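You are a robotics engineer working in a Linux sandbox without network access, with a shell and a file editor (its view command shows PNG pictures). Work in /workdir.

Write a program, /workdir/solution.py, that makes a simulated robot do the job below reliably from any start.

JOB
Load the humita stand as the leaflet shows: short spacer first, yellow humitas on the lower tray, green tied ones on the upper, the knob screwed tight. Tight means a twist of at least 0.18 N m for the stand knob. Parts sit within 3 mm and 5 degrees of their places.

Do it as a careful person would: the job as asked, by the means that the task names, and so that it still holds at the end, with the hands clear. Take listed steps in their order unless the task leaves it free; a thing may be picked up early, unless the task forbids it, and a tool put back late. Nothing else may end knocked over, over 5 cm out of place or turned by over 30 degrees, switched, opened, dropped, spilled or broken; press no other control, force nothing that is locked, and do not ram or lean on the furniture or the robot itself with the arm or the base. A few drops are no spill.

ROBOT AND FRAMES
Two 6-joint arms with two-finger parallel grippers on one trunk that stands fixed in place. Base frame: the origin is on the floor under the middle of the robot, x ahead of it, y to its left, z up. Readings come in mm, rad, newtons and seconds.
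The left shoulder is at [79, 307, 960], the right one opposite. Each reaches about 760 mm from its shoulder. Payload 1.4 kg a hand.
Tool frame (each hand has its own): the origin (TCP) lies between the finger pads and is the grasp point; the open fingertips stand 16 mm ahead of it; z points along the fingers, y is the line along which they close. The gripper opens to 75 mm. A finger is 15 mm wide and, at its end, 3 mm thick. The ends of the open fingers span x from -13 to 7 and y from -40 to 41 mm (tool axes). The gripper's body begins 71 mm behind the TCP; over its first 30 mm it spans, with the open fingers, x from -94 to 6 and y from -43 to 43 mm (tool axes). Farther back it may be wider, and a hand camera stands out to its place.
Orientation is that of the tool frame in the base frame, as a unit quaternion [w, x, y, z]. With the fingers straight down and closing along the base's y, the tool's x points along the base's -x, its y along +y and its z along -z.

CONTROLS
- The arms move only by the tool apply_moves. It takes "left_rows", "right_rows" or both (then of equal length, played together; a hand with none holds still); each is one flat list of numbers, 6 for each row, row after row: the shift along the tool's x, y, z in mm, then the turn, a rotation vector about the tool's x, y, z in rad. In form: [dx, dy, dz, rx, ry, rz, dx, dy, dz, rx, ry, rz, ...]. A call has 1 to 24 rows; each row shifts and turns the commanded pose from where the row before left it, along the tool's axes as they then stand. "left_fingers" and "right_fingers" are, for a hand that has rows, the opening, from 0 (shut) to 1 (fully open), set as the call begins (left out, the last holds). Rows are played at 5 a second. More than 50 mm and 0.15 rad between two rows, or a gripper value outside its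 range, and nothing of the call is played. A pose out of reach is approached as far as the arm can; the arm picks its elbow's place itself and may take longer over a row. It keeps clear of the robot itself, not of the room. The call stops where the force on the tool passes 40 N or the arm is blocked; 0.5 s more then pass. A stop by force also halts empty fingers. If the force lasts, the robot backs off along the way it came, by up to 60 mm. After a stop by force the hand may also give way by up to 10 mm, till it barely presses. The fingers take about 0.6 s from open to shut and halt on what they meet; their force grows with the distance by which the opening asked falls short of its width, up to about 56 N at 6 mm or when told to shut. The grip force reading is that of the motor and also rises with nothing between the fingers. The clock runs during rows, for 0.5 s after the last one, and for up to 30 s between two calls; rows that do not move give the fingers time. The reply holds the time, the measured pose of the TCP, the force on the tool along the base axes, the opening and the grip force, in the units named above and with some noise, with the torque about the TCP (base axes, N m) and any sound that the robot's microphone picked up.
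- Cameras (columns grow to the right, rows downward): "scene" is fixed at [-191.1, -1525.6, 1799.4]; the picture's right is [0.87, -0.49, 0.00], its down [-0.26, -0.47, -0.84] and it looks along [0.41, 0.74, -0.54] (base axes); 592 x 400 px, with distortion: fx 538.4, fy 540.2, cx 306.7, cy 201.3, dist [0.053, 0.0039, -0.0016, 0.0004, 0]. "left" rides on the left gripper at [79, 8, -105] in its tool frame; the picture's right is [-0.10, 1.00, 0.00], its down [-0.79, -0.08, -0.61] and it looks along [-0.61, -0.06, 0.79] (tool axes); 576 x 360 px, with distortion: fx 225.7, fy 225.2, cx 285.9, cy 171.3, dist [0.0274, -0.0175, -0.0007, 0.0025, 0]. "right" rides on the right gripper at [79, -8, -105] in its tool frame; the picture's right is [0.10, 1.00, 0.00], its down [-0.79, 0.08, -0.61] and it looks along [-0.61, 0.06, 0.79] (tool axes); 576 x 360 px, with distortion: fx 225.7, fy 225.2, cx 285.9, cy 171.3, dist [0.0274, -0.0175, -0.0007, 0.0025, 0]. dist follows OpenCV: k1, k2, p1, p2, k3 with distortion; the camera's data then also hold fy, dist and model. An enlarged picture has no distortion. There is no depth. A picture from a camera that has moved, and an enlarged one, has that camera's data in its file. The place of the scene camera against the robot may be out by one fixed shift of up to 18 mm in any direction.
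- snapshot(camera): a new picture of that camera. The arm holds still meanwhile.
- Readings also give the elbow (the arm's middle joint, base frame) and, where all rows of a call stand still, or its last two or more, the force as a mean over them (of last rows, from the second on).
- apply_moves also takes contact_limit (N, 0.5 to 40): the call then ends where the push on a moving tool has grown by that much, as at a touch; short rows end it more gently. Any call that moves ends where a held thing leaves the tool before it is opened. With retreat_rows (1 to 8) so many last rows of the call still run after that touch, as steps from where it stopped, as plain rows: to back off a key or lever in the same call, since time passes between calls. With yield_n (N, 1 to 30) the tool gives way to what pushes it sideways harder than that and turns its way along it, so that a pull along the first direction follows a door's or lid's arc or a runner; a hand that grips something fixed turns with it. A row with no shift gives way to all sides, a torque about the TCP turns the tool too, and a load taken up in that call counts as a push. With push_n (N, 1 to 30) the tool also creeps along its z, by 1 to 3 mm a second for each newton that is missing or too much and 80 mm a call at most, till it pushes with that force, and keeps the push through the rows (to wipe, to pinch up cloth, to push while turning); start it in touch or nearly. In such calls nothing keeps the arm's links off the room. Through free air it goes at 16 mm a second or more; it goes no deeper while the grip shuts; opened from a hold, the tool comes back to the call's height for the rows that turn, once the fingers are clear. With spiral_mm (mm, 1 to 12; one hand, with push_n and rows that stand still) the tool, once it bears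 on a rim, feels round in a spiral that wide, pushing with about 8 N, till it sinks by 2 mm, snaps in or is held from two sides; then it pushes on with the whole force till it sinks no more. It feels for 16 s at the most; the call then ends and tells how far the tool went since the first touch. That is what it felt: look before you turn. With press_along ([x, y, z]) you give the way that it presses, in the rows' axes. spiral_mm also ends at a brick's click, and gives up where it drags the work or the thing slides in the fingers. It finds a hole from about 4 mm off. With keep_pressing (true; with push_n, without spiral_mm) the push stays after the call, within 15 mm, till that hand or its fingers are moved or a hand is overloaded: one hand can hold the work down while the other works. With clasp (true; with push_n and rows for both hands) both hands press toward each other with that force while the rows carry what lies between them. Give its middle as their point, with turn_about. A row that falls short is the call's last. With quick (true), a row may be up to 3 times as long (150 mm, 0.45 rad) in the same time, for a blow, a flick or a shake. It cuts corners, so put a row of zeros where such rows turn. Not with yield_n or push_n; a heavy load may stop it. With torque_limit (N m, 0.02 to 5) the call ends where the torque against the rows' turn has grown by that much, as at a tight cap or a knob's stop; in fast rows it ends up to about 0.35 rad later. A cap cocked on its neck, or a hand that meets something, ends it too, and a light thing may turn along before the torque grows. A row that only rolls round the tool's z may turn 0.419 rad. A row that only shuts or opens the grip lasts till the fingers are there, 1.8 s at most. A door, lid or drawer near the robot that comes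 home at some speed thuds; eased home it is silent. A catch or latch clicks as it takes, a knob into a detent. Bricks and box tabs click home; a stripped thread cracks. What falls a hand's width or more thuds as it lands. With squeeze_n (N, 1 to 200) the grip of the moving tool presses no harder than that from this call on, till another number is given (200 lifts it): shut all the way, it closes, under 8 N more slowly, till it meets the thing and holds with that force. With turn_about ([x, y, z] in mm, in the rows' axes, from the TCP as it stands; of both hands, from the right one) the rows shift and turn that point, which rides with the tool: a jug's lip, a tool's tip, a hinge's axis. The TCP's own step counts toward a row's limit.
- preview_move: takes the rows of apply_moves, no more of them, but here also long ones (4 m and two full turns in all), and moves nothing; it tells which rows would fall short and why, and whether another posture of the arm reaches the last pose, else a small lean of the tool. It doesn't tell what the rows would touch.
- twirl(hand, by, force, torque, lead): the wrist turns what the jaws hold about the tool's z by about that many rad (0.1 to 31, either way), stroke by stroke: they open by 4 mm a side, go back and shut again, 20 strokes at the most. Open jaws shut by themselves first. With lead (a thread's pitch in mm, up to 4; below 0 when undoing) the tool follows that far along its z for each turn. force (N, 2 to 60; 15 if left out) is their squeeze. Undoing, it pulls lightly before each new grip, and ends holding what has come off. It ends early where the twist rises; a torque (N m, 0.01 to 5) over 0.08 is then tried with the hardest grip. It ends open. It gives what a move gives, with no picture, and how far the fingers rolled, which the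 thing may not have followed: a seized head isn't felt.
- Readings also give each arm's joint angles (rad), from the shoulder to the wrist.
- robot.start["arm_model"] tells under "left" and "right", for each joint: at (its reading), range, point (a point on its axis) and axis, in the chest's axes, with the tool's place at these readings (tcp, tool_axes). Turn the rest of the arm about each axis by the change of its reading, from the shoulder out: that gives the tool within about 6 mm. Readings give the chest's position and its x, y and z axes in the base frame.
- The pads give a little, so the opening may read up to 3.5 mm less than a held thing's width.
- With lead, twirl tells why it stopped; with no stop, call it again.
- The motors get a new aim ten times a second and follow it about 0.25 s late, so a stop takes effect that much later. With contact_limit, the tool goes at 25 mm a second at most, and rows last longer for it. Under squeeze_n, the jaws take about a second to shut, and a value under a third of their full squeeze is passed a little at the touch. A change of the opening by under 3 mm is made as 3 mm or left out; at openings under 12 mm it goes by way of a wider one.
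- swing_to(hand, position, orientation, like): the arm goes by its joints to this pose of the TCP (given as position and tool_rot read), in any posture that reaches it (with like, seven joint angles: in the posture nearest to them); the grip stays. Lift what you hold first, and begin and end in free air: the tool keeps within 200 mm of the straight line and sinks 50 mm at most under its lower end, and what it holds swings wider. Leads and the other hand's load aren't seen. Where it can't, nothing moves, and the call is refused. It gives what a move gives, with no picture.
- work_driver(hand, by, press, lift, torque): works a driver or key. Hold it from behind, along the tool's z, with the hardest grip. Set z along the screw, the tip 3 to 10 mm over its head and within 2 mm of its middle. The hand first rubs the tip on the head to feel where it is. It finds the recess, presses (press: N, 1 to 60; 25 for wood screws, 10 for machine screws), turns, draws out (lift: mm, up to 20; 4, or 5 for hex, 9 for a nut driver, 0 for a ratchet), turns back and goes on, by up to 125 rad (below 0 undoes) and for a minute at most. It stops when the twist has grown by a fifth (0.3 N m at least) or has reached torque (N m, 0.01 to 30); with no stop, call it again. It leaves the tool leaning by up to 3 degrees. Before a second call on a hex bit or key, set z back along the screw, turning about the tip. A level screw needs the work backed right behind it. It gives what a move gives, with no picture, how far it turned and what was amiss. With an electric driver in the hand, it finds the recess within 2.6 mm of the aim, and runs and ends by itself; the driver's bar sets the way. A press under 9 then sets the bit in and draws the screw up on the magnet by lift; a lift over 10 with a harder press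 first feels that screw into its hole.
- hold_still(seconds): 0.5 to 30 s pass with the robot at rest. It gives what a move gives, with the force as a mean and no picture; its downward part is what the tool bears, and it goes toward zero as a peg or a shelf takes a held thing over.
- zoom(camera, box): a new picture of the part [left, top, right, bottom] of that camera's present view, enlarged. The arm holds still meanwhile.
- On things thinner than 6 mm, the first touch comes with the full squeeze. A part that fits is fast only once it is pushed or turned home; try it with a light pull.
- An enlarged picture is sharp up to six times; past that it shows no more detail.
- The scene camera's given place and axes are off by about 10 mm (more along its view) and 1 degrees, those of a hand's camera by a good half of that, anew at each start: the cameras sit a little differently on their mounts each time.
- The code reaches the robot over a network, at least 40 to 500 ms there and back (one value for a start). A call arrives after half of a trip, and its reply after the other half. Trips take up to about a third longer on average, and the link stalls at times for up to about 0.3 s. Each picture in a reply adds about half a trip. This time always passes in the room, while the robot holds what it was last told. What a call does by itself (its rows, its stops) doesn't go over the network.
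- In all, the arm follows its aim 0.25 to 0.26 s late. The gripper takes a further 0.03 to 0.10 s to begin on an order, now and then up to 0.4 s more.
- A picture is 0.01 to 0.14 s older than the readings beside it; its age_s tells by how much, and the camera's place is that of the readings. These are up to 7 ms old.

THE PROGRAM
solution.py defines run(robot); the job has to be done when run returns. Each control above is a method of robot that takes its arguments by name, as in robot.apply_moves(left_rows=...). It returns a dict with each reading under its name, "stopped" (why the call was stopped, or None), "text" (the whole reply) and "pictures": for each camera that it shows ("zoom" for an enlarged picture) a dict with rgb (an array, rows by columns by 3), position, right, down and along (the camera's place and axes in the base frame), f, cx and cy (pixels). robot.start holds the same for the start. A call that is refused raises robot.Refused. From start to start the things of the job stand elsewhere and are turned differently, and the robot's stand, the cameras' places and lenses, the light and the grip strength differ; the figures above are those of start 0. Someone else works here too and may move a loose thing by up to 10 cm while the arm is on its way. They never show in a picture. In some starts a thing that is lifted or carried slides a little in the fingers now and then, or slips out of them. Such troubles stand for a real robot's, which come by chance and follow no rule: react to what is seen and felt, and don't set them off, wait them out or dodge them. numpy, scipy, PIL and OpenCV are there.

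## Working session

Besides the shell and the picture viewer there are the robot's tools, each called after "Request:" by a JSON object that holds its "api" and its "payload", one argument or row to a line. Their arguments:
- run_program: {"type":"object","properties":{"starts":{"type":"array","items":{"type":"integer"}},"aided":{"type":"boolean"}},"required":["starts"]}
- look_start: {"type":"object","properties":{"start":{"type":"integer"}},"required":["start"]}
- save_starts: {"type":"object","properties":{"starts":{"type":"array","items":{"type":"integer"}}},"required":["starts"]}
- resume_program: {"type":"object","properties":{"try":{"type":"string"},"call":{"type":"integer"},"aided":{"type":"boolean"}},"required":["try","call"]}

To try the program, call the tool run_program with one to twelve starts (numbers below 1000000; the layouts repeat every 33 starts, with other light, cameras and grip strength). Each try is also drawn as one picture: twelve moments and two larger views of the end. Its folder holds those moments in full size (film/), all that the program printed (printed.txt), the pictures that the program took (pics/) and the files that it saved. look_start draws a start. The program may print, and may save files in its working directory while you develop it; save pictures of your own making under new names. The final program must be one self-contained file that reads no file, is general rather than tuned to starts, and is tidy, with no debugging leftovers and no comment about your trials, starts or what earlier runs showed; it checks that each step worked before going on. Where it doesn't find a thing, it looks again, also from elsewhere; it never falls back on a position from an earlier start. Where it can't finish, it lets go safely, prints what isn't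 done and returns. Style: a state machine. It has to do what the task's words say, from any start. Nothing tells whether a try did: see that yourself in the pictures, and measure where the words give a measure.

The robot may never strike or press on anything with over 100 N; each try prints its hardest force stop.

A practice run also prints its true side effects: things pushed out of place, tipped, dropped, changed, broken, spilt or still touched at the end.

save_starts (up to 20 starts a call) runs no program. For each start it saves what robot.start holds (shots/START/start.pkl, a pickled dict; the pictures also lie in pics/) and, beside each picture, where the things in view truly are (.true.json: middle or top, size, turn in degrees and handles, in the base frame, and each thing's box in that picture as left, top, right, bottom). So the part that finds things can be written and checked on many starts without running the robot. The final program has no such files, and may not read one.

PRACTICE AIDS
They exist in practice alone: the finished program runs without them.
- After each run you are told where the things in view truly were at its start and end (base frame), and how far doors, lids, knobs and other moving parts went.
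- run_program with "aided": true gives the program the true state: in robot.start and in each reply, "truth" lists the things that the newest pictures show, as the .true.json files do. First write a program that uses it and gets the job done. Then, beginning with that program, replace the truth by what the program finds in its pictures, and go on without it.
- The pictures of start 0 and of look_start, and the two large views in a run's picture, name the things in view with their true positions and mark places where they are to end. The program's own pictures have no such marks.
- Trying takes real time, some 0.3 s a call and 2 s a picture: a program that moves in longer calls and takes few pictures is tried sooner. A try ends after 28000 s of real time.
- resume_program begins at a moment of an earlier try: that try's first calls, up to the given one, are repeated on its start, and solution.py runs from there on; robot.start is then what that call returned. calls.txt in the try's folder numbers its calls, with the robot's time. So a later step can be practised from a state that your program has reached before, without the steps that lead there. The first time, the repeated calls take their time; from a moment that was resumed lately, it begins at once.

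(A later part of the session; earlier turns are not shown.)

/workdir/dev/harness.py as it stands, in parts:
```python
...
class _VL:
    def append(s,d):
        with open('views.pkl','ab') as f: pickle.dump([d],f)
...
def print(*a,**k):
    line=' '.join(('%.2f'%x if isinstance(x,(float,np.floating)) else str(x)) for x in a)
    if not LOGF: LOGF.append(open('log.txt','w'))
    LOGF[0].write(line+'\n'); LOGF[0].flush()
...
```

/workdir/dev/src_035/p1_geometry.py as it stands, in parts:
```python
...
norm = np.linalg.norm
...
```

Request:
{"api": "run_program", "payload": {
  "starts": [116,117,118,119,120,121]
}}

```text
start 116: the program ran to its end; ended at 1430 s after 800 calls; force stops 0; side effects: none; picture: runs/035_start116/film.png
truly, at the start (base frame, mm): steamer stand foot middle [614.0, -135.0, 813.0], turned -95.0 degrees; short spacer middle [496.0, -194.0, 751.0], turned 35.0 degrees; steamer tray middle [627.0, 156.0, 755.0], turned -89.0 degrees; cheese humita middle [480.0, -56.0, 757.0], turned 95.0 degrees; cheese humita middle [380.0, 6.0, 758.0], turned 110.0 degrees; cheese humita middle [415.0, 119.0, 758.0], turned 3.0 degrees; cheese humita middle [431.0, 232.0, 758.0], turned -84.0 degrees; long spacer middle [437.0, -199.0, 758.0], turned 119.0 degrees; steamer tray middle [634.0, -463.0, 755.0], turned -100.0 degrees; sweet humita middle [401.0, -295.0, 758.0], turned 175.0 degrees; sweet humita middle [414.0, -360.0, 758.0], turned -6.0 degrees; sweet humita middle [379.0, -494.0, 758.0], turned -105.0 degrees; sweet humita middle [446.0, -538.0, 758.0], turned 93.0 degrees; stand knob middle [533.0, -256.0, 756.0], turned 165.0 degrees; sweet humita board middle [412.0, -399.0, 743.0], turned -92.0 degrees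; cheese humita board middle [416.0, 80.0, 743.0], turned -89.0 degrees
truly, at the end (base frame, mm): steamer stand foot middle [559.0, -85.0, 813.0], turned -108.0 degrees; short spacer middle [560.0, -84.0, 765.0], turned 63.0 degrees; steamer tray middle [559.0, -84.0, 791.0], turned -109.0 degrees; cheese humita middle [535.0, -156.0, 791.0], turned -18.0 degrees; cheese humita middle [583.0, -16.0, 791.0], turned 161.0 degrees; cheese humita middle [629.0, -108.0, 791.0], turned 72.0 degrees; cheese humita middle [487.0, -61.0, 791.0], turned -108.0 degrees; long spacer middle [559.0, -84.0, 824.0], turned 131.0 degrees; steamer tray middle [559.0, -84.0, 857.0], turned -18.0 degrees; sweet humita middle [583.0, -12.0, 857.0], turned 162.0 degrees; sweet humita middle [629.0, -107.0, 857.0], turned 72.0 degrees; sweet humita middle [489.0, -61.0, 857.0], turned 72.0 degrees; sweet humita middle [536.0, -157.0, 857.0], turned 161.0 degrees; stand knob middle [559.0, -85.0, 888.0], turned 152.0 degrees; sweet humita board middle [412.0, -399.0, 743.0], turned -92.0 degrees

start 117: the program ran to its end; ended at 1468 s after 793 calls; force stops 0; side effects: none; picture: runs/035_start117/film.png
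truly, at the start (base frame, mm): steamer stand foot middle [661.0, 26.0, 813.0], turned -105.0 degrees; short spacer middle [545.0, 79.0, 751.0], turned 163.0 degrees; steamer tray middle [657.0, 300.0, 755.0], turned -88.0 degrees; cheese humita middle [405.0, 48.0, 758.0], turned -114.0 degrees; cheese humita middle [412.0, 156.0, 758.0], turned -4.0 degrees; cheese humita middle [369.0, 221.0, 758.0], turned 174.0 degrees; cheese humita middle [356.0, 342.0, 758.0], turned 116.0 degrees; long spacer middle [490.0, -46.0, 758.0], turned 39.0 degrees; steamer tray middle [633.0, -403.0, 755.0], turned 0.0 degrees; sweet humita middle [369.0, -155.0, 758.0], turned -170.0 degrees; sweet humita middle [413.0, -271.0, 758.0], turned -4.0 degrees; sweet humita middle [418.0, -357.0, 758.0], turned -162.0 degrees; sweet humita middle [404.0, -460.0, 758.0], turned 178.0 degrees; stand knob middle [660.0, -145.0, 756.0], turned -169.0 degrees; sweet humita board middle [413.0, -310.0, 743.0], turned -90.0 degrees; cheese humita board middle [412.0, 195.0, 743.0], turned -90.0 degrees
truly, at the end (base frame, mm): steamer stand foot middle [525.0, -63.0, 813.0], turned -103.0 degrees; short spacer middle [525.0, -62.0, 765.0], turned 142.0 degrees; steamer tray middle [525.0, -63.0, 791.0], turned -103.0 degrees; cheese humita middle [452.0, -47.0, 791.0], turned -103.0 degrees; cheese humita middle [596.0, -81.0, 791.0], turned 76.0 degrees; cheese humita middle [540.0, 9.0, 791.0], turned 167.0 degrees; cheese humita middle [507.0, -134.0, 791.0], turned 167.0 degrees; long spacer middle [525.0, -64.0, 824.0], turned 41.0 degrees; steamer tray middle [525.0, -63.0, 857.0], turned 77.0 degrees; sweet humita middle [544.0, 9.0, 857.0], turned 167.0 degrees; sweet humita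 middle [598.0, -80.0, 857.0], turned 76.0 degrees; sweet humita middle [454.0, -44.0, 857.0], turned -104.0 degrees; sweet humita middle [507.0, -136.0, 857.0], turned 166.0 degrees; stand knob middle [525.0, -63.0, 888.0], turned -123.0 degrees; sweet humita board middle [413.0, -310.0, 743.0], turned -90.0 degrees; cheese humita board middle [412.0, 195.0, 743.0], turned -90.0 degrees

start 118: the program ran to its end; ended at 1486 s after 784 calls; force stops 0; side effects: none; picture: runs/035_start118/film.png
truly, at the start (base frame, mm): steamer stand foot middle [740.0, -196.0, 813.0], turned -12.0 degrees; short spacer middle [452.0, -203.0, 751.0], turned 163.0 degrees; steamer tray middle [691.0, 181.0, 755.0], turned -85.0 degrees; cheese humita middle [536.0, -133.0, 752.0], turned 97.0 degrees; cheese humita middle [420.0, 110.0, 758.0], turned 96.0 degrees; cheese humita middle [500.0, 345.0, 752.0], turned -4.0 degrees; cheese humita middle [460.0, 224.0, 758.0], turned 1.0 degrees; long spacer middle [455.0, -151.0, 758.0], turned 103.0 degrees; steamer tray middle [660.0, -435.0, 755.0], turned -90.0 degrees; sweet humita middle [585.0, -229.0, 752.0], turned 179.0 degrees; sweet humita middle [445.0, -343.0, 758.0], turned -171.0 degrees; sweet humita middle [436.0, -448.0, 758.0], turned 101.0 degrees; sweet humita middle [464.0, -588.0, 756.0], turned -150.0 degrees; stand knob middle [647.0, -48.0, 756.0], turned 109.0 degrees; sweet humita board middle [465.0, -401.0, 743.0], turned -91.0 degrees; cheese humita board middle [466.0, 107.0, 743.0], turned -87.0 degrees
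truly, at the end (base frame, mm): steamer stand foot middle [443.0, -147.0, 813.0], turned -22.0 degrees; steamer tray middle [443.0, -147.0, 791.0], turned -113.0 degrees; cheese humita middle [471.0, -80.0, 791.0], turned -23.0 degrees; cheese humita middle [511.0, -176.0, 791.0], turned 67.0 degrees; cheese humita middle [375.0, -117.0, 791.0], turned -113.0 degrees; cheese humita middle [414.0, -216.0, 791.0], turned -23.0 degrees; long spacer middle [442.0, -147.0, 824.0], turned 126.0 degrees; steamer tray middle [443.0, -147.0, 857.0], turned -22.0 degrees; sweet humita middle [373.0, -119.0, 857.0], turned -112.0 degrees; sweet humita middle [511.0, -175.0, 857.0], turned -112.0 degrees; sweet humita middle [471.0, -79.0, 857.0], turned 158.0 degrees; sweet humita middle [415.0, -215.0, 857.0], turned 159.0 degrees; stand knob middle [443.0, -147.0, 888.0], turned 124.0 degrees; sweet humita board middle [465.0, -401.0, 743.0], turned -91.0 degrees

start 119: the program ran to its end; ended at 1514 s after 888 calls; force stops 0; side effects: none; picture: runs/035_start119/film.png
truly, at the start (base frame, mm): steamer stand foot middle [664.0, 67.0, 813.0], turned 105.0 degrees; short spacer middle [514.0, 83.0, 751.0], turned -147.0 degrees; steamer tray middle [626.0, 308.0, 755.0], turned 175.0 degrees; cheese humita middle [370.0, 146.0, 758.0], turned 32.0 degrees; cheese humita middle [376.0, 256.0, 758.0], turned -160.0 degrees; cheese humita middle [406.0, 327.0, 758.0], turned 3.0 degrees; cheese humita middle [344.0, 422.0, 756.0], turned -89.0 degrees; long spacer middle [635.0, -60.0, 758.0], turned 71.0 degrees; steamer tray middle [649.0, -281.0, 755.0], turned -86.0 degrees; sweet humita middle [488.0, -18.0, 756.0], turned 6.0 degrees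; sweet humita middle [429.0, -138.0, 758.0], turned 35.0 degrees; sweet humita middle [383.0, -250.0, 758.0], turned 75.0 degrees; sweet humita middle [358.0, -367.0, 757.0], turned -89.0 degrees; stand knob middle [378.0, 60.0, 756.0], turned 170.0 degrees; sweet humita board middle [412.0, -195.0, 743.0], turned -90.0 degrees; cheese humita board middle [407.0, 288.0, 743.0], turned -89.0 degrees
truly, at the end (base frame, mm): steamer stand foot middle [529.0, 86.0, 813.0], turned 107.0 degrees; short spacer middle [529.0, 85.0, 765.0], turned -143.0 degrees; steamer tray middle [529.0, 86.0, 791.0], turned -163.0 degrees; cheese humita middle [601.0, 108.0, 791.0], turned -73.0 degrees; cheese humita middle [506.0, 157.0, 791.0], turned -163.0 degrees; cheese humita middle [457.0, 65.0, 791.0], turned -73.0 degrees; cheese humita middle [550.0, 14.0, 791.0], turned -163.0 degrees; steamer tray middle [528.0, 85.0, 857.0], turned -73.0 degrees; sweet humita middle [599.0, 108.0, 857.0], turned -72.0 degrees; sweet humita middle [550.0, 14.0, 857.0], turned 17.0 degrees; sweet humita middle [507.0, 156.0, 857.0], turned -163.0 degrees; sweet humita middle [457.0, 64.0, 857.0], turned 107.0 degrees; stand knob middle [529.0, 86.0, 888.0], turned -165.0 degrees; cheese humita board middle [407.0, 288.0, 743.0], turned -89.0 degrees; sweet humita board middle [412.0, -195.0, 743.0], turned -90.0 degrees

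start 120: the program ran to its end; ended at 1736 s after 844 calls; force stops 0; side effects: none; picture: runs/035_start120/film.png
truly, at the start (base frame, mm): steamer stand foot middle [533.0, 20.0, 813.0], turned 169.0 degrees; short spacer middle [442.0, -132.0, 751.0], turned 121.0 degrees; steamer tray middle [604.0, 290.0, 755.0], turned 148.0 degrees; cheese humita middle [527.0, -193.0, 752.0], turned -64.0 degrees; cheese humita middle [349.0, 15.0, 758.0], turned -1.0 degrees; cheese humita middle [325.0, 193.0, 758.0], turned 87.0 degrees; cheese humita middle [343.0, 308.0, 758.0], turned -129.0 degrees; long spacer middle [311.0, -69.0, 758.0], turned -107.0 degrees; steamer tray middle [568.0, -477.0, 755.0], turned 0.0 degrees; sweet humita middle [345.0, -212.0, 758.0], turned 175.0 degrees; sweet humita middle [315.0, -579.0, 752.0], turned -88.0 degrees; sweet humita middle [335.0, -332.0, 758.0], turned -157.0 degrees; sweet humita middle [378.0, -437.0, 758.0], turned 97.0 degrees; stand knob middle [625.0, -182.0, 756.0], turned 161.0 degrees; cheese humita board middle [366.0, 142.0, 743.0], turned -89.0 degrees; sweet humita board middle [364.0, -338.0, 743.0], turned -93.0 degrees
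truly, at the end (base frame, mm): steamer stand foot middle [502.0, 28.0, 813.0], turned -175.0 degrees; short spacer middle [502.0, 27.0, 765.0], turned 119.0 degrees; steamer tray middle [501.0, 28.0, 791.0], turned -176.0 degrees; cheese humita middle [506.0, -46.0, 791.0], turned 4.0 degrees; cheese humita middle [495.0, 103.0, 791.0], turned -176.0 degrees; cheese humita middle [574.0, 35.0, 791.0], turned 92.0 degrees; long spacer middle [502.0, 27.0, 824.0], turned -71.0 degrees; steamer tray middle [501.0, 28.0, 857.0], turned 95.0 degrees; sweet humita middle [576.0, 35.0, 857.0], turned 95.0 degrees; sweet humita middle [495.0, 100.0, 857.0], turned 5.0 degrees; sweet humita middle [510.0, -47.0, 857.0], turned -175.0 degrees; sweet humita middle [428.0, 21.0, 857.0], turned -85.0 degrees; stand knob middle [501.0, 28.0, 888.0], turned -155.0 degrees; sweet humita board middle [364.0, -338.0, 743.0], turned -93.0 degrees; cheese humita board middle [366.0, 142.0, 743.0], turned -89.0 degrees

start 121: the program ran to its end; ended at 1521 s after 742 calls; force stops 0; side effects: none; picture: runs/035_start121/film.png
truly, at the start (base frame, mm): steamer stand foot middle [548.0, -72.0, 813.0], turned 150.0 degrees; short spacer middle [254.0, -23.0, 751.0], turned 80.0 degrees; steamer tray middle [527.0, 245.0, 755.0], turned -94.0 degrees; cheese humita middle [295.0, 71.0, 758.0], turned -159.0 degrees; cheese humita middle [312.0, 156.0, 758.0], turned -4.0 degrees; cheese humita middle [266.0, 251.0, 758.0], turned -79.0 degrees; cheese humita middle [353.0, 452.0, 752.0], turned 68.0 degrees; long spacer middle [416.0, 0.0, 758.0], turned 42.0 degrees; steamer tray middle [536.0, -333.0, 755.0], turned -89.0 degrees; sweet humita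 middle [346.0, -123.0, 758.0], turned -64.0 degrees; sweet humita middle [349.0, -256.0, 758.0], turned -160.0 degrees; sweet humita middle [304.0, -515.0, 752.0], turned 12.0 degrees; sweet humita middle [286.0, -374.0, 758.0], turned 73.0 degrees; stand knob middle [431.0, 75.0, 756.0], turned -166.0 degrees; sweet humita board middle [333.0, -270.0, 743.0], turned -91.0 degrees; cheese humita board middle [312.0, 195.0, 743.0], turned -90.0 degrees
truly, at the end (base frame, mm): steamer stand foot middle [511.0, -123.0, 813.0], turned 158.0 degrees; short spacer middle [510.0, -123.0, 765.0], turned 58.0 degrees; steamer tray middle [511.0, -123.0, 857.0], turned -112.0 degrees; cheese humita middle [482.0, -191.0, 791.0], turned 158.0 degrees; cheese humita middle [441.0, -95.0, 791.0], turned 68.0 degrees; cheese humita middle [578.0, -152.0, 791.0], turned -112.0 degrees; cheese humita middle [539.0, -54.0, 791.0], turned -22.0 degrees; long spacer middle [510.0, -123.0, 824.0], turned 95.0 degrees; steamer tray middle [511.0, -123.0, 791.0], turned -22.0 degrees; sweet humita middle [440.0, -95.0, 857.0], turned -112.0 degrees; sweet humita middle [580.0, -150.0, 857.0], turned -112.0 degrees; sweet humita middle [538.0, -54.0, 857.0], turned -22.0 degrees; sweet humita middle [482.0, -192.0, 857.0], turned 158.0 degrees; stand knob middle [511.0, -123.0, 888.0], turned -143.0 degrees; sweet humita board middle [333.0, -270.0, 743.0], turned -91.0 degrees; cheese humita board middle [312.0, 195.0, 743.0], turned -90.0 degrees
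```

```bash
cd /workdir; for s in 116 117 118 119 120 121; do echo "--- $s"; grep -E "Trouble|EXC|#### end|caught|knob gap|seated|Not done" runs/035_start$s/log.txt | cut -c1-130; done; cat dev/final.py; ls runs/035_start116 | grep -v ck_
```

```text
--- 116
Trouble: the short spacer sticks on the rod
  caught 630 True 1.85
  knob gap 6.86 (np.float64(0.8952380952380953), np.float64(0.75)) 
  knob gap 6.54 (np.float64(0.9029126213592233), np.float64(0.7357142857142858)) 
  seated 5.77 of 5.23 now +0 free 0.09 0.22 False
  seated 5.77 of 5.23 now +4 free 0.09 0.19 False
  seated 5.77 of 5.23 now +8 free 0.09 0.26 False
  seated 5.77 of 5.23 now +12 free 0.09 0.28 False
  seated 5.77 of 5.23 now +16 free 0.09 0.31 False
  seated 5.77 of 5.23 now +20 free 0.09 0.39 True
  knob gap -1.55 (np.float64(0.8910891089108911), np.float64(0.7214285714285714)) 
#### end call 800 t=1430 real 2450 done True troubles 1
--- 117
  caught 655 True 2.62
  knob gap 6.76 (np.float64(0.8541666666666666), np.float64(0.6857142857142857)) 
  knob gap 6.75 (np.float64(0.8282828282828283), np.float64(0.7071428571428572)) 
  seated 5.77 of 5.40 now +0 free 0.11 0.27 False
  seated 5.77 of 5.40 now +4 free 0.11 0.35 False
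  seated 5.77 of 5.40 now +8 free 0.11 0.43 True
  knob gap -0.80 (np.float64(0.8854166666666666), np.float64(0.6857142857142857)) 
#### end call 793 t=1468 real 2387 done True troubles 0
--- 118
  caught 639 False 14.42
  caught 650 True 3.98
  knob gap 6.59 (np.float64(0.719626168224299), np.float64(0.7642857142857142)) 
  knob gap 7.19 (np.float64(0.7636363636363637), np.float64(0.7857142857142857)) 
  seated 5.80 of 5.75 now +0 free 0.12 0.29 False
  seated 5.80 of 5.75 now +4 free 0.12 0.32 False
  seated 5.80 of 5.75 now +8 free 0.12 0.40 True
  knob gap -0.07 (np.float64(0.6160714285714286), np.float64(0.8)) 
#### end call 784 t=1486 real 2434 done True troubles 0
--- 119
Trouble: the short spacer is not where it was
  caught 732 True 1.50
  knob gap 6.89 (np.float64(0.8877551020408163), np.float64(0.7)) 
  knob gap 6.75 (np.float64(0.8613861386138614), np.float64(0.7214285714285714)) 
  seated 5.73 of 5.40 now +0 free 0.11 0.28 False
  seated 5.73 of 5.40 now +4 free 0.11 0.32 False
  seated 5.73 of 5.40 now +8 free 0.11 0.34 False
  seated 5.73 of 5.40 now +12 free 0.11 0.39 True
  knob gap -0.52 (np.float64(0.845360824742268), np.float64(0.6928571428571428)) 
#### end call 888 t=1514 real 2754 done True troubles 1
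--- 120
Trouble: the yellow humita is not in the hand
Trouble: the hand does not get to the green humita
  caught 679 True 2.17
  knob gap 6.72 (np.float64(0.8842105263157894), np.float64(0.6785714285714286)) 
  knob gap 6.90 (np.float64(0.8842105263157894), np.float64(0.6785714285714286)) 
  seated 5.83 of 5.52 now +0 free 0.11 0.30 False
  seated 5.83 of 5.52 now +4 free 0.11 0.35 False
  seated 5.83 of 5.52 now +8 free 0.11 0.38 False
  seated 5.83 of 5.52 now +12 free 0.11 0.46 True
  knob gap -0.64 (np.float64(0.9042553191489362), np.float64(0.6714285714285714)) 
#### end call 844 t=1736 real 2842 done True troubles 2
--- 121
  caught 583 False 15.61
  caught 591 False 18.02
  caught 599 True 3.43
  knob gap 6.77 (np.float64(0.6785714285714286), np.float64(0.8)) 
  knob gap 6.63 (np.float64(0.5564516129032258), np.float64(0.8857142857142857)) 
  seated 5.70 of 5.30 now +0 free 0.11 0.30 False
  seated 5.70 of 5.30 now +4 free 0.11 0.34 False
  seated 5.70 of 5.30 now +8 free 0.11 0.43 True
  knob gap -0.53 (np.float64(0.5163934426229508), np.float64(0.8714285714285714)) 
#### end call 742 t=1521 real 2524 done True troubles 0
exec(open('/workdir/dev/lib.py').read())
def judge(things):
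    foot=[t for t in things if t[0]=='foot'][-1]; F=upright(*foot[1][:2],0,deg(foot[2])); out=[]
    for z in (791,857):
        tr=[t for t in things if t[0]=='tray' and abs(t[1][2]-z)<5 and norm(np.array(t[1][:2])-foot[1][:2])<6]
        if not tr: out.append('no tray'); continue
        T=upright(*tr[-1][1][:2],0,deg(tr[-1][2])); hs={}
        for t in things:
            if t[0]=='humita' and abs(t[1][2]-z)<9:
                H=upright(*t[1][:2],0,deg(t[2])); e=[]
                for G in (T,F):
                    P=G@POCKETS; k=norm(P[:,:2,3]-H[:2,3],axis=1).argmin(); X=inv(P[k])@H; e+=[norm(X[:2,3]),abs(np.degrees(wrap(yaw_of(X),np.pi)))]
                if e[0]<30: hs[k]=e
        e=np.array(list(hs.values())).reshape(-1,4)
        out.append('n%d dyaw %2d tray %.1f/%.0f foot %.1f/%.0f'%(len(e),(tr[-1][2]-foot[2]+45)%90-45,*e.max(0,initial=0)))
    return ' | '.join(out)
K={'steamer stand foot':'foot','steamer tray':'tray','cheese humita':'humita','sweet humita':'humita'}
if __name__=='__main__':
  for run in sorted(glob.glob('/workdir/runs/'+sys.argv[1]+'*')):
    things=[(K[t['name']],t['centre'],t['yaw']) for d in vlog(run.split('/')[-1])[-70:] for t in d['truth'] or [] if t['name'] in K]
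    print(run[-7:],judge(things))
calls.txt
end_0800.pkl
film
film.png
log.txt
pics
printed.txt
solution.py
views.pkl
```

```bash
cd /workdir && for s in 116 117 118 119 120 121; do echo "--- $s"; grep -E "POCKET" runs/035_start$s/log.txt | sed 's/  */ /g' | cut -c1-100; done
```

```text
--- 116
 POCKET 299 [ 628. -110.] [-0.2 -0.4 -0.4] 0.22 end 0.8 share 0.15
 POCKET 329 [580. -17.] [-0.8 1.6 0.1] -0.96 end 0.5 share 0.59
 POCKET 357 [ 534. -157.] [-0.1 -1.2 0. ] 0.12 end 0.5 share 0.39
 POCKET 388 [486. -62.] [ 0.1 -0.5 -0.3] 0.77 end 0.4 share 0.18
 POCKET 495 [ 627. -108.] [ 0.8 0.3 -0.1] 0.37 end 0.3 share 0.29
 POCKET 530 [580. -14.] [ 0.3 -1.3 0.2] -0.08 end 0.7 share 0.44
 POCKET 560 [ 535. -158.] [ 0.7 -1.9 0.4] -1.35 end 1.2 share 0.67
 POCKET 589 [488. -63.] [ 0.1 1.1 -0.1] 0.27 end 0.7 share 0.36
--- 117
 POCKET 271 [595. -77.] [-0.7 0.4 -0.4] -0.91 end 0.5 share 0.27
 POCKET 306 [539. 10.] [ 0.4 -0.5 -0. ] -0.39 end 0.2 share 0.23
 POCKET 341 [ 507. -135.] [-1.5 1.1 0.1] -0.70 end 0.6 share 0.63
 POCKET 368 [451. -44.] [-2.4 -0.2 -0.6] -0.01 end 0.9 share 0.81
 POCKET 401 [452. -47.] [ 0.3 -0.2 -0.4] 0.08 end 0.4 share 0.13
 POCKET 517 [596. -81.] [-0.6 -0.7 0.1] 0.17 end 0.9 share 0.29
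 POCKET 556 [541. 9.] [-1.5 -0.2 0.6] -0.64 end 0.2 share 0.50
 POCKET 583 [ 506. -136.] [-0.8 -1. 0.4] -0.97 end 1.4 share 0.42
 POCKET 614 [452. -45.] [-1.2 0.7 0.2] -0.15 end 0.8 share 0.48
--- 118
 POCKET 306 [ 512. -181.] [ 0.1 -0.6 -1.2] -0.41 end 0.2 share 0.20
 POCKET 335 [472. -82.] [ 0.5 0.4 -0.8] -0.16 end 0.3 share 0.22
 POCKET 371 [ 414. -219.] [ 0.5 0.3 -0.6] -0.60 end 0.5 share 0.20
 POCKET 398 [ 376. -121.] [-0.9 1.1 -1.9] 0.00 end 0.3 share 0.47
 POCKET 506 [ 513. -179.] [ 0. -0.3 0.1] -0.15 end 0.1 share 0.11
 POCKET 541 [471. -82.] [ 0. -0.4 0.3] -1.05 end 1.1 share 0.29
 POCKET 570 [ 415. -219.] [0.4 0.8 0.7] 0.71 end 1.1 share 0.37
 POCKET 597 [ 374. -123.] [0.3 0.1 0.4] 0.77 end 0.8 share 0.25
--- 119
 POCKET 313 [601. 109.] [ 0.6 -1.9 -0.8] 0.70 end 0.4 share 0.66
 POCKET 343 [549. 11.] [-1.1 -3.6 -1.4] -2.28 end 0.4 share 1.25
 POCKET 382 [550. 15.] [ 0.7 -0.4 -0.3] 1.36 end 0.5 share 0.27
 POCKET 408 [506. 157.] [ 0.9 -0.2 -0.1] 0.30 end 0.4 share 0.30
 POCKET 437 [459. 65.] [-0.9 1. -0.9] 0.76 end 0.1 share 0.43
 POCKET 547 [600. 109.] [ 0.9 -0.7 -0.1] 0.58 end 0.5 share 0.36
 POCKET 581 [549. 14.] [-0.8 -0.7 0.6] -0.13 end 0.7 share 0.36
 POCKET 614 [506. 157.] [-0.3 0.4 0.3] 0.68 end 1.5 share 0.37
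 POCKET 647 [458. 62.] [2.4 0.2 0.3] 0.79 end 0.2 share 0.81
 POCKET 678 [458. 63.] [-0.2 -0. -0.1] -0.14 end 0.3 share 0.08
--- 120
 POCKET 274 [566. 32.] [ 1.8 0.8 -1. ] -2.09 end 0.8 share 0.67
 POCKET 300 [496. -48.] [-0.6 0. -0.4] -0.02 end 0.7 share 0.20
 POCKET 327 [487. 100.] [ 0.4 -0.9 -0.2] -0.23 end 0.5 share 0.32
 POCKET 354 [419. 21.] [-0.9 0.3 -0.6] -0.47 end 0.2 share 0.31
 POCKET 462 [567. 34.] [ 2. -1. 0.5] -0.41 end 0.6 share 0.75
 POCKET 542 [567. 32.] [ 0.4 -0.6 0.5] 0.35 end 0.0 share 0.24
 POCKET 574 [501. -49.] [ 1.6 -0.9 0.5] -0.58 end 1.0 share 0.61
 POCKET 604 [486. 98.] [-0.5 1.3 0.2] 0.33 end 1.0 share 0.47
 POCKET 637 [419. 19.] [-0.2 0.6 0.3] -0.43 end 0.2 share 0.21
--- 121
 POCKET 224 [ 575. -148.] [-1.2 -0. -1.3] -0.16 end 0.1 share 0.41
 POCKET 257 [535. -49.] [ 0.5 -1.5 -0.6] 0.92 end 0.2 share 0.52
 POCKET 288 [ 480. -188.] [-0.5 0.9 -0.6] 0.03 end 0.6 share 0.34
 POCKET 313 [437. -93.] [ 0.4 -0.3 -0.2] 0.02 end 0.3 share 0.17
 POCKET 426 [ 577. -146.] [ 1.5 -0.6 0. ] -0.08 end 0.4 share 0.54
 POCKET 454 [534. -50.] [-0. -0.4 -0.1] 0.20 end 0.2 share 0.15
 POCKET 481 [ 478. -191.] [-0.8 -1. 0.7] -0.51 end 1.0 share 0.42
 POCKET 511 [443. -89.] [-5.6 5.1 0.1] -1.88 end 2.3 share 2.51
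 POCKET 542 [436. -92.] [ 0.3 -1.3 0.6] 0.80 end 0.6 share 0.46
```

```bash
cd /workdir && cat > dev/judge.py <<'EOF'
"""stdin: name | foot x y yaw | tray x y yaw | 4 humitas ... | tray | 4 humitas"""
import sys,numpy as np
for l in sys.stdin:
    p=[x.strip() for x in l.split('|')]
    if len(p)<3: continue
    F=np.array(p[1].split(),float); out=[]
    for tr,hs in((p[2],p[3]),(p[4],p[5])):
        T=np.array(tr.split(),float); H=np.array([h.split() for h in hs.split(',')],float); r=[]
        for G in(T,F):
            a=np.radians(G[2]+90*np.arange(4)); P=G[:2]+74.5*np.c_[np.cos(a),np.sin(a)]
            d=np.linalg.norm(H[:,None,:2]-P,axis=2); r.append((d.min(1),np.abs((H[:,2]-G[2]+45)%90-45)))
        out.append('dyaw %2d tray %s/%.0f foot max %.1f/%.0f'%((T[2]-F[2]+45)%90-45,np.round(r[0][0],1).tolist(),r[0][1].max(),r[1][0].max(),r[1][1].max()))
    print(p[0],' | '.join(out))
EOF
python dev/judge.py <<'EOF'
116 | 559 -85 -108 | 559 -84 -109 | 535 -156 -18, 583 -16 161, 629 -108 72, 487 -61 -108 | 559 -84 -18 | 583 -12 162, 629 -107 72, 489 -61 72, 536 -157 161
117 | 525 -63 -103 | 525 -63 -103 | 452 -47 -103, 596 -81 76, 540 9 167, 507 -134 167 | 525 -63 77 | 544 9 167, 598 -80 76, 454 -44 -104, 507 -136 166
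118 | 443 -147 -22 | 443 -147 -113 | 471 -80 -23, 511 -176 67, 375 -117 -113, 414 -216 -23 | 443 -147 -22 | 373 -119 -112, 511 -175 -112, 471 -79 158, 415 -215 159
119 | 529 86 107 | 529 86 -163 | 601 108 -73, 506 157 -163, 457 65 -73, 550 14 -163 | 528 85 -73 | 599 108 -72, 550 14 17, 507 156 -163, 457 64 107
120 | 502 28 -175 | 501 28 -176 | 506 -46 4, 495 103 -176, 574 35 92 | 501 28 95 | 576 35 95, 495 100 5, 510 -47 -175, 428 21 -85
121 | 511 -123 158 | 511 -123 -22 | 482 -191 158, 441 -95 68, 578 -152 -112, 539 -54 -22 | 511 -123 -112 | 440 -95 -112, 580 -150 -112, 538 -54 -22, 482 -192 158
EOF
echo; grep -n -B14 -A14 "sticks" runs/035_start116/log.txt | cut -c1-170; echo; grep -n -B8 -A8 "Trouble" runs/035_start120/log.txt | cut -c1-200
```

```text
116 dyaw -1 tray [1.6, 2.5, 0.5, 2.0]/1 foot max 2.1/1 | dyaw  0 tray [1.5, 0.9, 0.9, 2.1]/1 foot max 2.4/1
117 dyaw  0 tray [0.9, 2.0, 1.9, 2.0]/1 foot max 2.0/1 | dyaw  0 tray [2.3, 0.5, 2.7, 1.3]/1 foot max 2.7/1
118 dyaw -1 tray [1.9, 0.6, 1.1, 0.4]/0 foot max 2.4/1 | dyaw  0 tray [0.9, 1.1, 1.1, 1.1]/1 foot max 1.1/1
119 dyaw  0 tray [0.8, 1.2, 1.1, 1.1]/0 foot max 1.2/0 | dyaw  0 tray [1.2, 0.3, 0.8, 0.8]/1 foot max 1.3/1
120 dyaw -1 tray [0.4, 1.1, 2.2]/2 foot max 2.5/3 | dyaw  0 tray [0.9, 2.3, 2.6, 1.3]/0 foot max 2.3/0
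121 dyaw  0 tray [1.5, 0.9, 2.3, 0.1]/0 foot max 2.3/0 | dyaw  0 tray [1.9, 0.9, 0.9, 1.1]/0 foot max 1.9/0

21-  edges 146 [-0.1  0.2  0.1] [0.  0.  0.1] 0.43
22-== short spacer right tilt 40 cost 0.0 from [ 494.2 -195.4  739.8] to [554.  -86.9 754. ] yaw 11
23-  meas 148 [0.  0.2 0.3] [-0.   0.1  0. ] 1.00
24-  meas 151 [-1.  -0.3 -0.1] [-0.   0.1 -0. ] 1.00
25-  gripped 154 24.20 25.60 [-0.5 -0.2  0.1] [-0.2  0.3  0.6]
26-  inhand 155 NONE  [] w 24.20 tilt []
27-  inhand 157 NONE  [] w 24.20 tilt []
28-  sink 160 True 134 [ 0.8 -1.6  1.3] [-0.1 -0.1 -0.1]
29-  sink 162 False 118 [ 2.3  0.2 10.1] [ 0.3 -0.6 -0.1]
30-  rubbed [ -0.9   1.3 127.2]
31-  sink 165 True 118 [-0.8  1.7  1.2] [0.4 0.3 0.1]
32-  sink 167 False 95 [ 3.5  0.6 18.1] [ 0.7 -1.3 -0. ]
33-  rubbed [  2.7   1.7 115.1]
34-  sink 171 False 95 [ 3.1  1.7 15.8] [ 0.7 -1.3  0. ]
35:Trouble: the short spacer sticks on the rod
36-#### call 172 t=308 real 479 cpu 38 recover
37-  inhand 174 NONE  [] w 24.20 tilt []
38-#### call 178 t=319 real 493 cpu 38 survey
39-  meas 206 [3.9 0.7 0.3] [ 0.1 -0.2  0. ] 0.96
40-  edges 210 [-0.4  1.7  0.3] [ 0.   0.  -0.6] 0.42
41-  things bo(416,79) bo(412,-403) fo*(558,-86) tr(625,155) tr(631,-465) ye(378,5) ye(413,118) ye(365,-135) ye(430,230) gr(375,-496) gr(443,-540) gr(397,-297) gr(411,-36
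42-#### call 210 t=360 real 554 cpu 44 choose
43-  edges 214 [-0.6 -0.1  0.2] [-0.   0.   0.4] 0.43
44-== short spacer right tilt 40 cost 0.0 from [ 494.  -194.7  739.6] to [557.4 -85.6 754. ] yaw 26
45-  meas 216 [0.6 0.3 0.5] [-0.  0.  0.] 1.00
46-  meas 219 [-1.1  0.  -0.1] [-0.   0.1 -0. ] 1.00
47-  gripped 222 23.40 26.50 [ 0.2 -0.   1. ] [-0.  -0.1 -0.5]
48-  inhand 223 NONE  [] w 23.40 tilt []
49-  inhand 225 NONE  [] w 23.40 tilt []

5-#### call 105 t=191 real 293 cpu 28 choose
6-== aside yellow humita right tilt 10 cost 0.6 from [339.8  13.  746.4] to [ 335. -135.  740.] yaw 0
7-  meas 108 [ 0.1 -0.2 -0.4] [-0.1  0.   0.1] 1.00
8-  meas 111 [-1.7 -0.2  0.1] [-0.1 -0.  -0.6] 1.00
9-  gripped 113 43.20 6.50 [-0.5 -0.   1.1] [-0.1  0.3  0. ]
10-  inhand 115 [-0.5 -0.2  0.6] [ 0.2 -1.6  0.1]  [100.   62.9] w 43.20 tilt []
11-   [116 apply_moves] {'stopped': 'stopped in row 6 (right hand): the held thing left the tool; the commanded pose is now the measured one'}
12-  send stop 116 stopped in row 6 (right hand): the held thing left q [0.66, 0.51, 1.78, 0.68, 0.08, 0.67] c [[0.5, 0.45, 2.07, 0.46, 0.04, 0.5]]
13:Trouble: the yellow humita is not in the hand
14-#### call 118 t=234 real 352 cpu 29 recover
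15-#### call 120 t=238 real 357 cpu 29 survey
16-  things bo(353,-340) bo(357,142) tr(558,-479) tr(595,287) fo(524,18) ye(340,9) ye(317,191) ye(334,304) ye(518,-195) gr(306,-581) gr(368,-440) gr(325,-334) gr(335,-214) kn(618,-185) lo(302,-71) sh(
17-#### call 145 t=271 real 423 cpu 47 choose
18-== aside yellow humita right tilt -5 cost 0.7 from [340.1   9.  746.2] to [ 335. -135.  740.] yaw 0
19-  meas 148 [-0.3 -0.  -0.1] [-0.1  0.   0.5] 1.00
20-  meas 151 [-0.7 -0.4  0. ] [-0.1  0.1 -0.6] 1.00
21-  gripped 153 43.00 7.60 [ 0.3 -0.1  0.8] [-0.2 -0.1 -0. ]
--
172-  tray 461 [-0.3  0.3 -0.8] [ 0.   0.  -0.1] 124 z 101.7 tilt 0.9
173-  POCKET 462 [567.  34.] [ 2.  -1.   0.5] -0.41 end 0.6 share 0.75
174-#### call 462 t=912 real 1257 cpu 61 choose
175-== green humita left tilt 55 cost 2.0 from [567.4  33.7 844.4] to [566.5  31.6 845. ] yaw 95
176-  tray 464 [ 0.1 -0.3  0.8] [-0.   0.   0.1] 87 z 102.5 tilt 0.9
177-  meas 465 [ 0.2  0.3 -0.2] [ 0.9  0.3 -1. ] 0.98
178-  tray 468 [ 0.4 -0.5 -0.5] [-0.1  0.  -0.1] 77 z 102.1 tilt 0.8
179-  unsettled 475 [ -4.3   1.9 -11.8] [ 0.6  1.6 -0.6] q [-0.28, 1.03, 0.92, 0.77, 0.88, 1.01] lag [ 3.6 16.4 -1.4 -5.8 13.3  5.4]
180:Trouble: the hand does not get to the green humita
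181-#### call 475 t=932 real 1282 cpu 61 recover
182-#### call 477 t=936 real 1288 cpu 61 survey
183-  tray 506 [-0.2  0.7 -0.2] [ 0.1 -0.   0. ] 169 z 101.8 tilt 0.9
184-  tray 508 [-0.3  0.   0.5] [-0.  0. -0.] 169 z 102.4 tilt 0.9
185-  tray 510 [-0.5 -0.2  0. ] [-0.  0. -0.] 170 z 102.4 tilt 0.8
186-  tray 512 [ 0.8 -0.1 -0.6] [ 0.  -0.   0.1] 166 z 101.8 tilt 0.9
187-  things bo(353,-340) bo(357,142) tr*(493,25) tr*(493,25) fo*(493,25) ye*(498,-49) ye*(486,101) ye*(566,33) ye*(418,20) lo*(493,25) sh*(493,25) gr(567,34) gr(306,-581) gr(368,-439) gr(325,-334) kn
188-#### call 512 t=991 real 1361 cpu 64 choose
```

View /workdir/runs/035_start120/film.png

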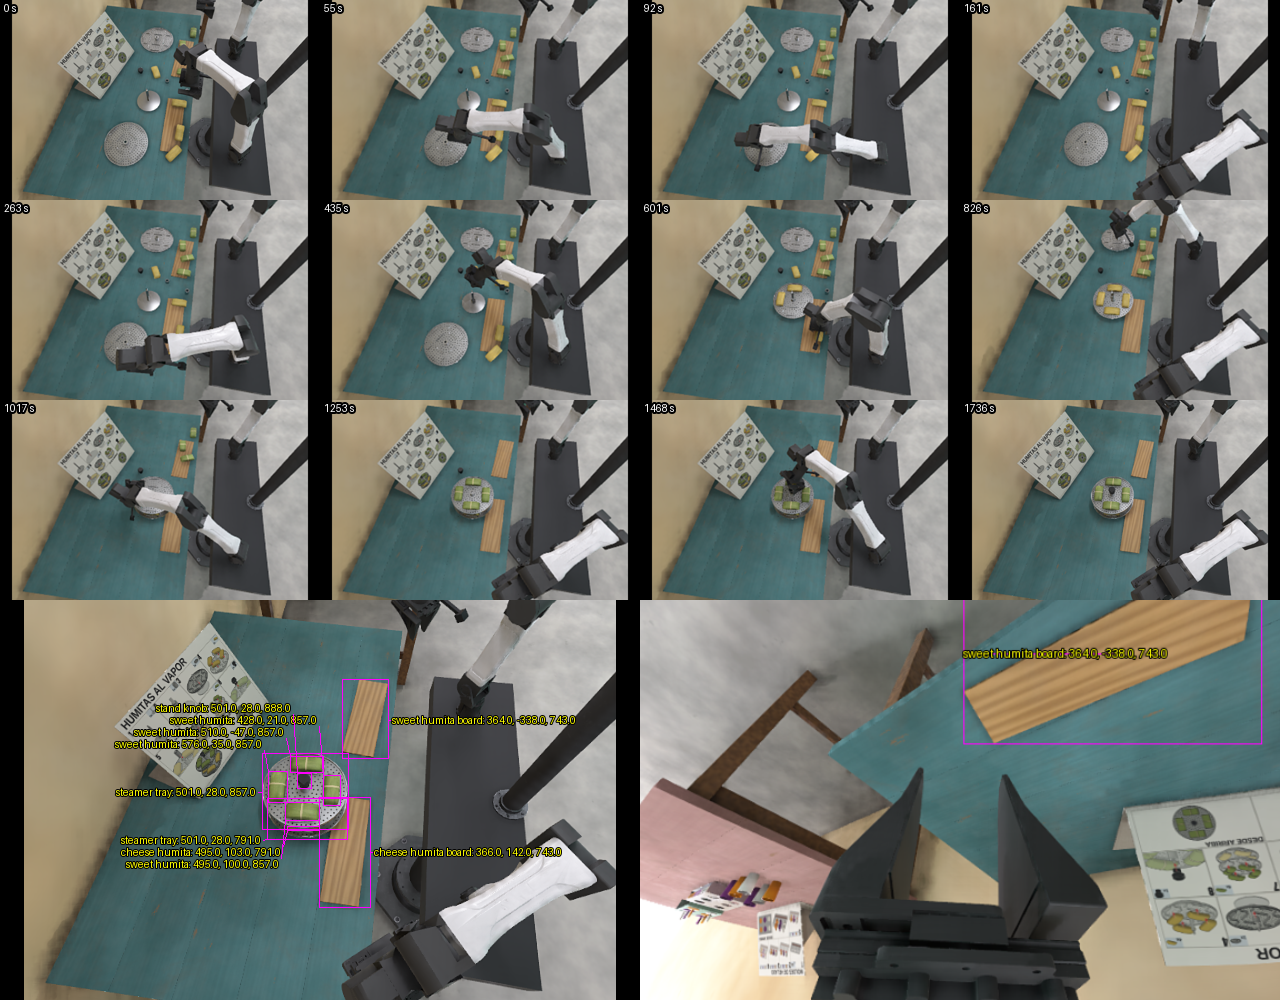

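```bash
cd /workdir && sed -n '464,478p' runs/035_start120/calls.txt | cut -c1-330; sed -n 186,215p runs/035_start120/log.txt | cut -c1-160; for s in 116 117 118 119 120 121; do echo "--- $s"; awk '/^== knob/{p=1} p&&/knob gap/{exit} p' runs/035_start$s/log.txt | grep -vE "roll|meas" | sed 's/  */ /g' | cut -c1-130; done
```

```text
464 915.6 s zoom
465 916.2 s zoom
466 920.7 s apply_moves
467 921.9 s swing_to
468 922.2 s zoom
469 924.7 s apply_moves
470 925.9 s apply_moves
471 927.2 s apply_moves
472 928.4 s apply_moves
473 929.7 s apply_moves
474 930.9 s apply_moves
475 932.1 s apply_moves
476 934.4 s apply_moves
477 936.4 s apply_moves
478 940.3 s apply_moves
  tray 512 [ 0.8 -0.1 -0.6] [ 0.  -0.   0.1] 166 z 101.8 tilt 0.9
  things bo(353,-340) bo(357,142) tr*(493,25) tr*(493,25) fo*(493,25) ye*(498,-49) ye*(486,101) ye*(566,33) ye*(418,20) lo*(493,25) sh*(493,25) gr(567,34) gr(30
#### call 512 t=991 real 1361 cpu 64 choose
== green humita left tilt 55 cost 3.5 from [567.5  33.5 844.4] to [566.8  32.1 845.1] yaw 95
  tray 514 [-0.3  0.3 -0.1] [ 0.  -0.  -0.1] 87 z 101.6 tilt 0.9
  meas 515 [ 0.8  0.2 -0.1] [5.7 0.1 0.3] 1.00
  anchor moved 517 [ 0.4 -0.4  1.1] dt 1.10
  tray 518 [ 0.5 -0.7  0.4] [-0.1  0.   0. ] 76 z 102.0 tilt 0.8
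  gripped 520 43.20 5.60 [-0.   0.1 -0.3] [ 0.5  0.1 -0. ]
  inhand 522 [-1.5  0.8 -2.2] [-0.  -0.8  0.6]  [100.   82.9] w 43.20 tilt []
  inhand 525 [-0.1  0.1 -0.8] [ 0.2 -0.9  0.1]  [100.   81.4] w 43.20 tilt []
  tray 526 [-0.2 -0.1  0.8] [-0.9 -0.1  0. ] 110 z 102.8 tilt 0.1
  tray 528 [ 0.4 -0.3  0. ] [ 0.  -0.   0.1] 52 z 102.8 tilt 0.1
  tray 531 [-0.4  0.1 -0.9] [-0.   0.  -0.1] 37 z 101.9 tilt 0.1
  tray 534 NONE 0 z 101.9 tilt 0.1
  release [-0.6  0.3  3.6] [-0.1  0.4 -0.3]
  tray 538 [-0.2  0.6  0.7] [0.8 0.1 0.1] 80 z 102.5 tilt 0.7
  tray 541 [-0.1  0.1 -0.9] [ 0.  -0.  -0.1] 125 z 101.6 tilt 0.8
  POCKET 542 [567.  32.] [ 0.4 -0.6  0.5] 0.35 end 0.0 share 0.24
#### call 542 t=1038 real 1435 cpu 65 choose
== green humita right tilt 20 cost 0.1 from [ 324.8 -333.9  746.2] to [499.  -49.1 844.9] yaw 5
  meas 545 [-0.4  0.5 -0.1] [-0.1 -0.  -0.2] 1.00
  meas 548 [-1.1  0.2  0.2] [ 0.  -0.2 -0.1] 1.00
  gripped 552 43.20 7.50 [-0.3 -0.1  0.5] [-0.2  0.3  0. ]
  inhand 554 [-0.1 -0.2  0.4] [ 0.  -1.4  0.2]  [100.   65.7] w 43.20 tilt []
  inhand 557 [-0.9 -0.2  0.8] [0.1 0.3 0. ]  [100.   65.7] w 43.20 tilt []
  tray 558 [ 0.6 -0.5  0.7] [-0.1 -0.1  0.2] 121 z 102.3 tilt 0.6
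  tray 560 [0.  0.1 1.7] [-0.1 -0.  -0. ] 112 z 104.0 tilt 0.5
  tray 566 [-0.1  0.7 -1.4] [0.2 0.1 0. ] 109 z 102.6 tilt 0.7
  release [ 0.  -0.3  5.8] [ 0.1 -0.6 -0.3]
--- 116
== knob right tilt 30 cost 0.1 from [ 530.4 -257.2 739.7] to [557.4 -85.6 872. ] yaw -33
 gripped 620 34.30 31.70 [ 0. -0.1 1.2] [-0.1 -0.1 -0. ]
 inhand 622 [ 0.2 2.2 -0.8] [-0.1 0.1 -0. ] [71.6 47.9] w 34.30 tilt []
 anchor moved 624 [-0.2 0.1 -2.3] dt 0.80
 inhand 625 [ 0.4 -0.9 0.2] [ 0.1 0.1 -0. ] [90.6 45.7] w 34.30 tilt []
 sink 628 True 138 [0.2 0.5 1.9] [ 0.3 -0.3 0.3]
 caught 630 True 1.85
 sink 631 True 138 [0.3 0.2 1.9] [ 0.3 0.1 -0. ]
 tray 637 [-0.1 -0.1 0.5] [ 0.1 0.1 -0. ] 61 z 102.5 tilt 0.2
--- 117
== knob right tilt 30 cost 0.0 from [ 567.5 -242.1 739.8] to [523.6 -62.8 872. ] yaw 17
 gripped 642 34.90 29.60 [-0.2 -0. 0.5] [ 0. 0.1 -0.1]
 inhand 644 [3.1 0.5 0. ] [0.1 0.1 0. ] [77.3 47.1] w 34.90 tilt []
 anchor moved 646 [-1.1 -0.2 -3.9] dt 0.80
 inhand 647 [-1.3 -0.2 0.6] [-0. 0.3 -0. ] [93.9 47.1] w 34.90 tilt []
 sink 653 True 138 [0.2 0.9 1.6] [ 0.2 -0.1 -0. ]
 caught 655 True 2.62
 sink 656 True 138 [0.5 0.6 1.7] [ 0.3 0. -0.7]
 tray 662 [-0.2 0.5 -0. ] [ 0.1 0.1 -0.1] 61 z 101.9 tilt 0.1
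--- 118
== knob left tilt 50 cost 0.7 from [650. -51.3 739.6] to [ 443.2 -151.2 872. ] yaw -22
 anchor moved 624 [-0.4 0.1 -2. ] dt 0.90
 gripped 628 34.90 28.60 [ 1.1 -0.5 0.5] [ 0.2 -0.1 0.4]
 inhand 630 [-4.6 2. 0.9] [-0.2 0.2 -0. ] [60.7 60. ] w 34.90 tilt []
 inhand 633 [ 3.8 -1.9 -1.7] [ 0.5 0.8 -0. ] [69.1 57.9] w 34.90 tilt []
 sink 637 False 138 [ 1.3 -1.4 6.7] [-0.3 -0.6 -0.1]
 caught 639 False 14.42
 unsettled 647 [-0.7 0.3 -1.7] [0.5 0.1 0. ] q [-1.0, 0.97, 0.77, 0.84, -0.69, -0.72] lag [ 6.1 -26.9 8.7 -17.1 -18.4 -11. ]
 sink 648 True 138 [1.4 0.3 2.8] [-0.4 -0.3 0.4]
 caught 650 True 3.98
 sink 651 True 138 [1.3 0.2 1.2] [ 0.6 -0.3 0.2]
 [654 apply_moves] {'left hand out of reach, approached as far as the arm can': "row 1 (row 1: the arm can't take that pose from t
 send stop 654 left hand out of reach, approached as far as the a q [-0.7, 0.95, 0.88, 0.72, 0.73, 0.82] c []
 tray 658 [0.2 0.5 1.2] [-0.1 0.1 0.1] 59 z 103.1 tilt 0.2
--- 119
== knob left tilt 40 cost 0.1 from [377.2 60.2 739.8] to [528.5 86.1 872. ] yaw -28
 gripped 719 34.30 26.20 [-0.3 -0. -0.1] [-0. -0.1 -0. ]
 inhand 721 [ 2.1 -0.1 -0.4] [-0. 0.4 0. ] [77. 62.1] w 34.30 tilt []
 inhand 724 [-0.5 0.1 0. ] [-0.1 0.1 0. ] [75.7 52.9] w 34.30 tilt []
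 sink 730 True 138 [1.6 0.7 1.8] [-0. -0.3 0.2]
 caught 732 True 1.50
 sink 733 True 138 [0.8 0.3 1.2] [ 0.2 0.3 -0.2]
 tray 740 [-0.5 -0. 0.3] [ 0.1 0.1 -0. ] 60 z 102.1 tilt 0.1
--- 120
== knob right tilt 30 cost 0.0 from [ 618.4 -183. 739.9] to [492.5 25.5 872. ] yaw 20
 gripped 668 34.50 29.20 [0.5 0.2 1.7] [0.1 0. 0.1]
 inhand 670 [ 0.7 0.7 -0.7] [-0. 0.1 0. ] [57.7 50.7] w 34.50 tilt []
 anchor moved 672 [-0.1 0.2 -1.6] dt 1.00
 inhand 673 [-0.6 -0.7 0.3] [ 0.2 0. -0. ] [82.8 45.7] w 34.50 tilt []
 sink 677 True 138 [0.9 1.7 0.9] [ 0.4 -0.3 0. ]
 caught 679 True 2.17
 sink 680 True 138 [1.5 0.9 1.3] [ 0.5 -0.1 -0.2]
 tray 686 [-0.5 -0. 0. ] [ 0.1 0.1 -0.1] 63 z 101.9 tilt 0.2
--- 121
== knob right tilt 25 cost 0.0 from [426.1 77.1 739.7] to [ 506.4 -119.9 872. ] yaw -21
 gripped 568 34.60 26.60 [0.3 0.2 0.7] [-0.1 -0.2 -0.1]
 inhand 570 [ 1.4 1.7 -0.8] [ 0. 0. -0.] [89.6 47.9] w 34.60 tilt []
 anchor moved 572 [ 0.2 0.1 -2. ] dt 1.10
 inhand 573 [-0.2 -0.3 0. ] [ 0.1 -0.2 -0. ] [88.9 45. ] w 34.60 tilt []
 sink 581 False 138 [-0.6 -0.5 6.2] [ 0.2 -0.2 -0.2]
 caught 583 False 15.61
 sink 589 False 138 [-0.8 0.2 7.1] [ 0.1 -0.2 0.1]
 caught 591 False 18.02
 sink 597 True 138 [-1.7 -0.7 0.9] [-0.2 0.2 0.1]
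 caught 599 True 3.43
 sink 600 True 138 [-1.7 -1.1 0.5] [ 0. 0.9 -0.4]
 tray 606 [ 0. -0.2 -0.2] [-0.1 0.2 0.1] 62 z 101.8 tilt 0.2
```

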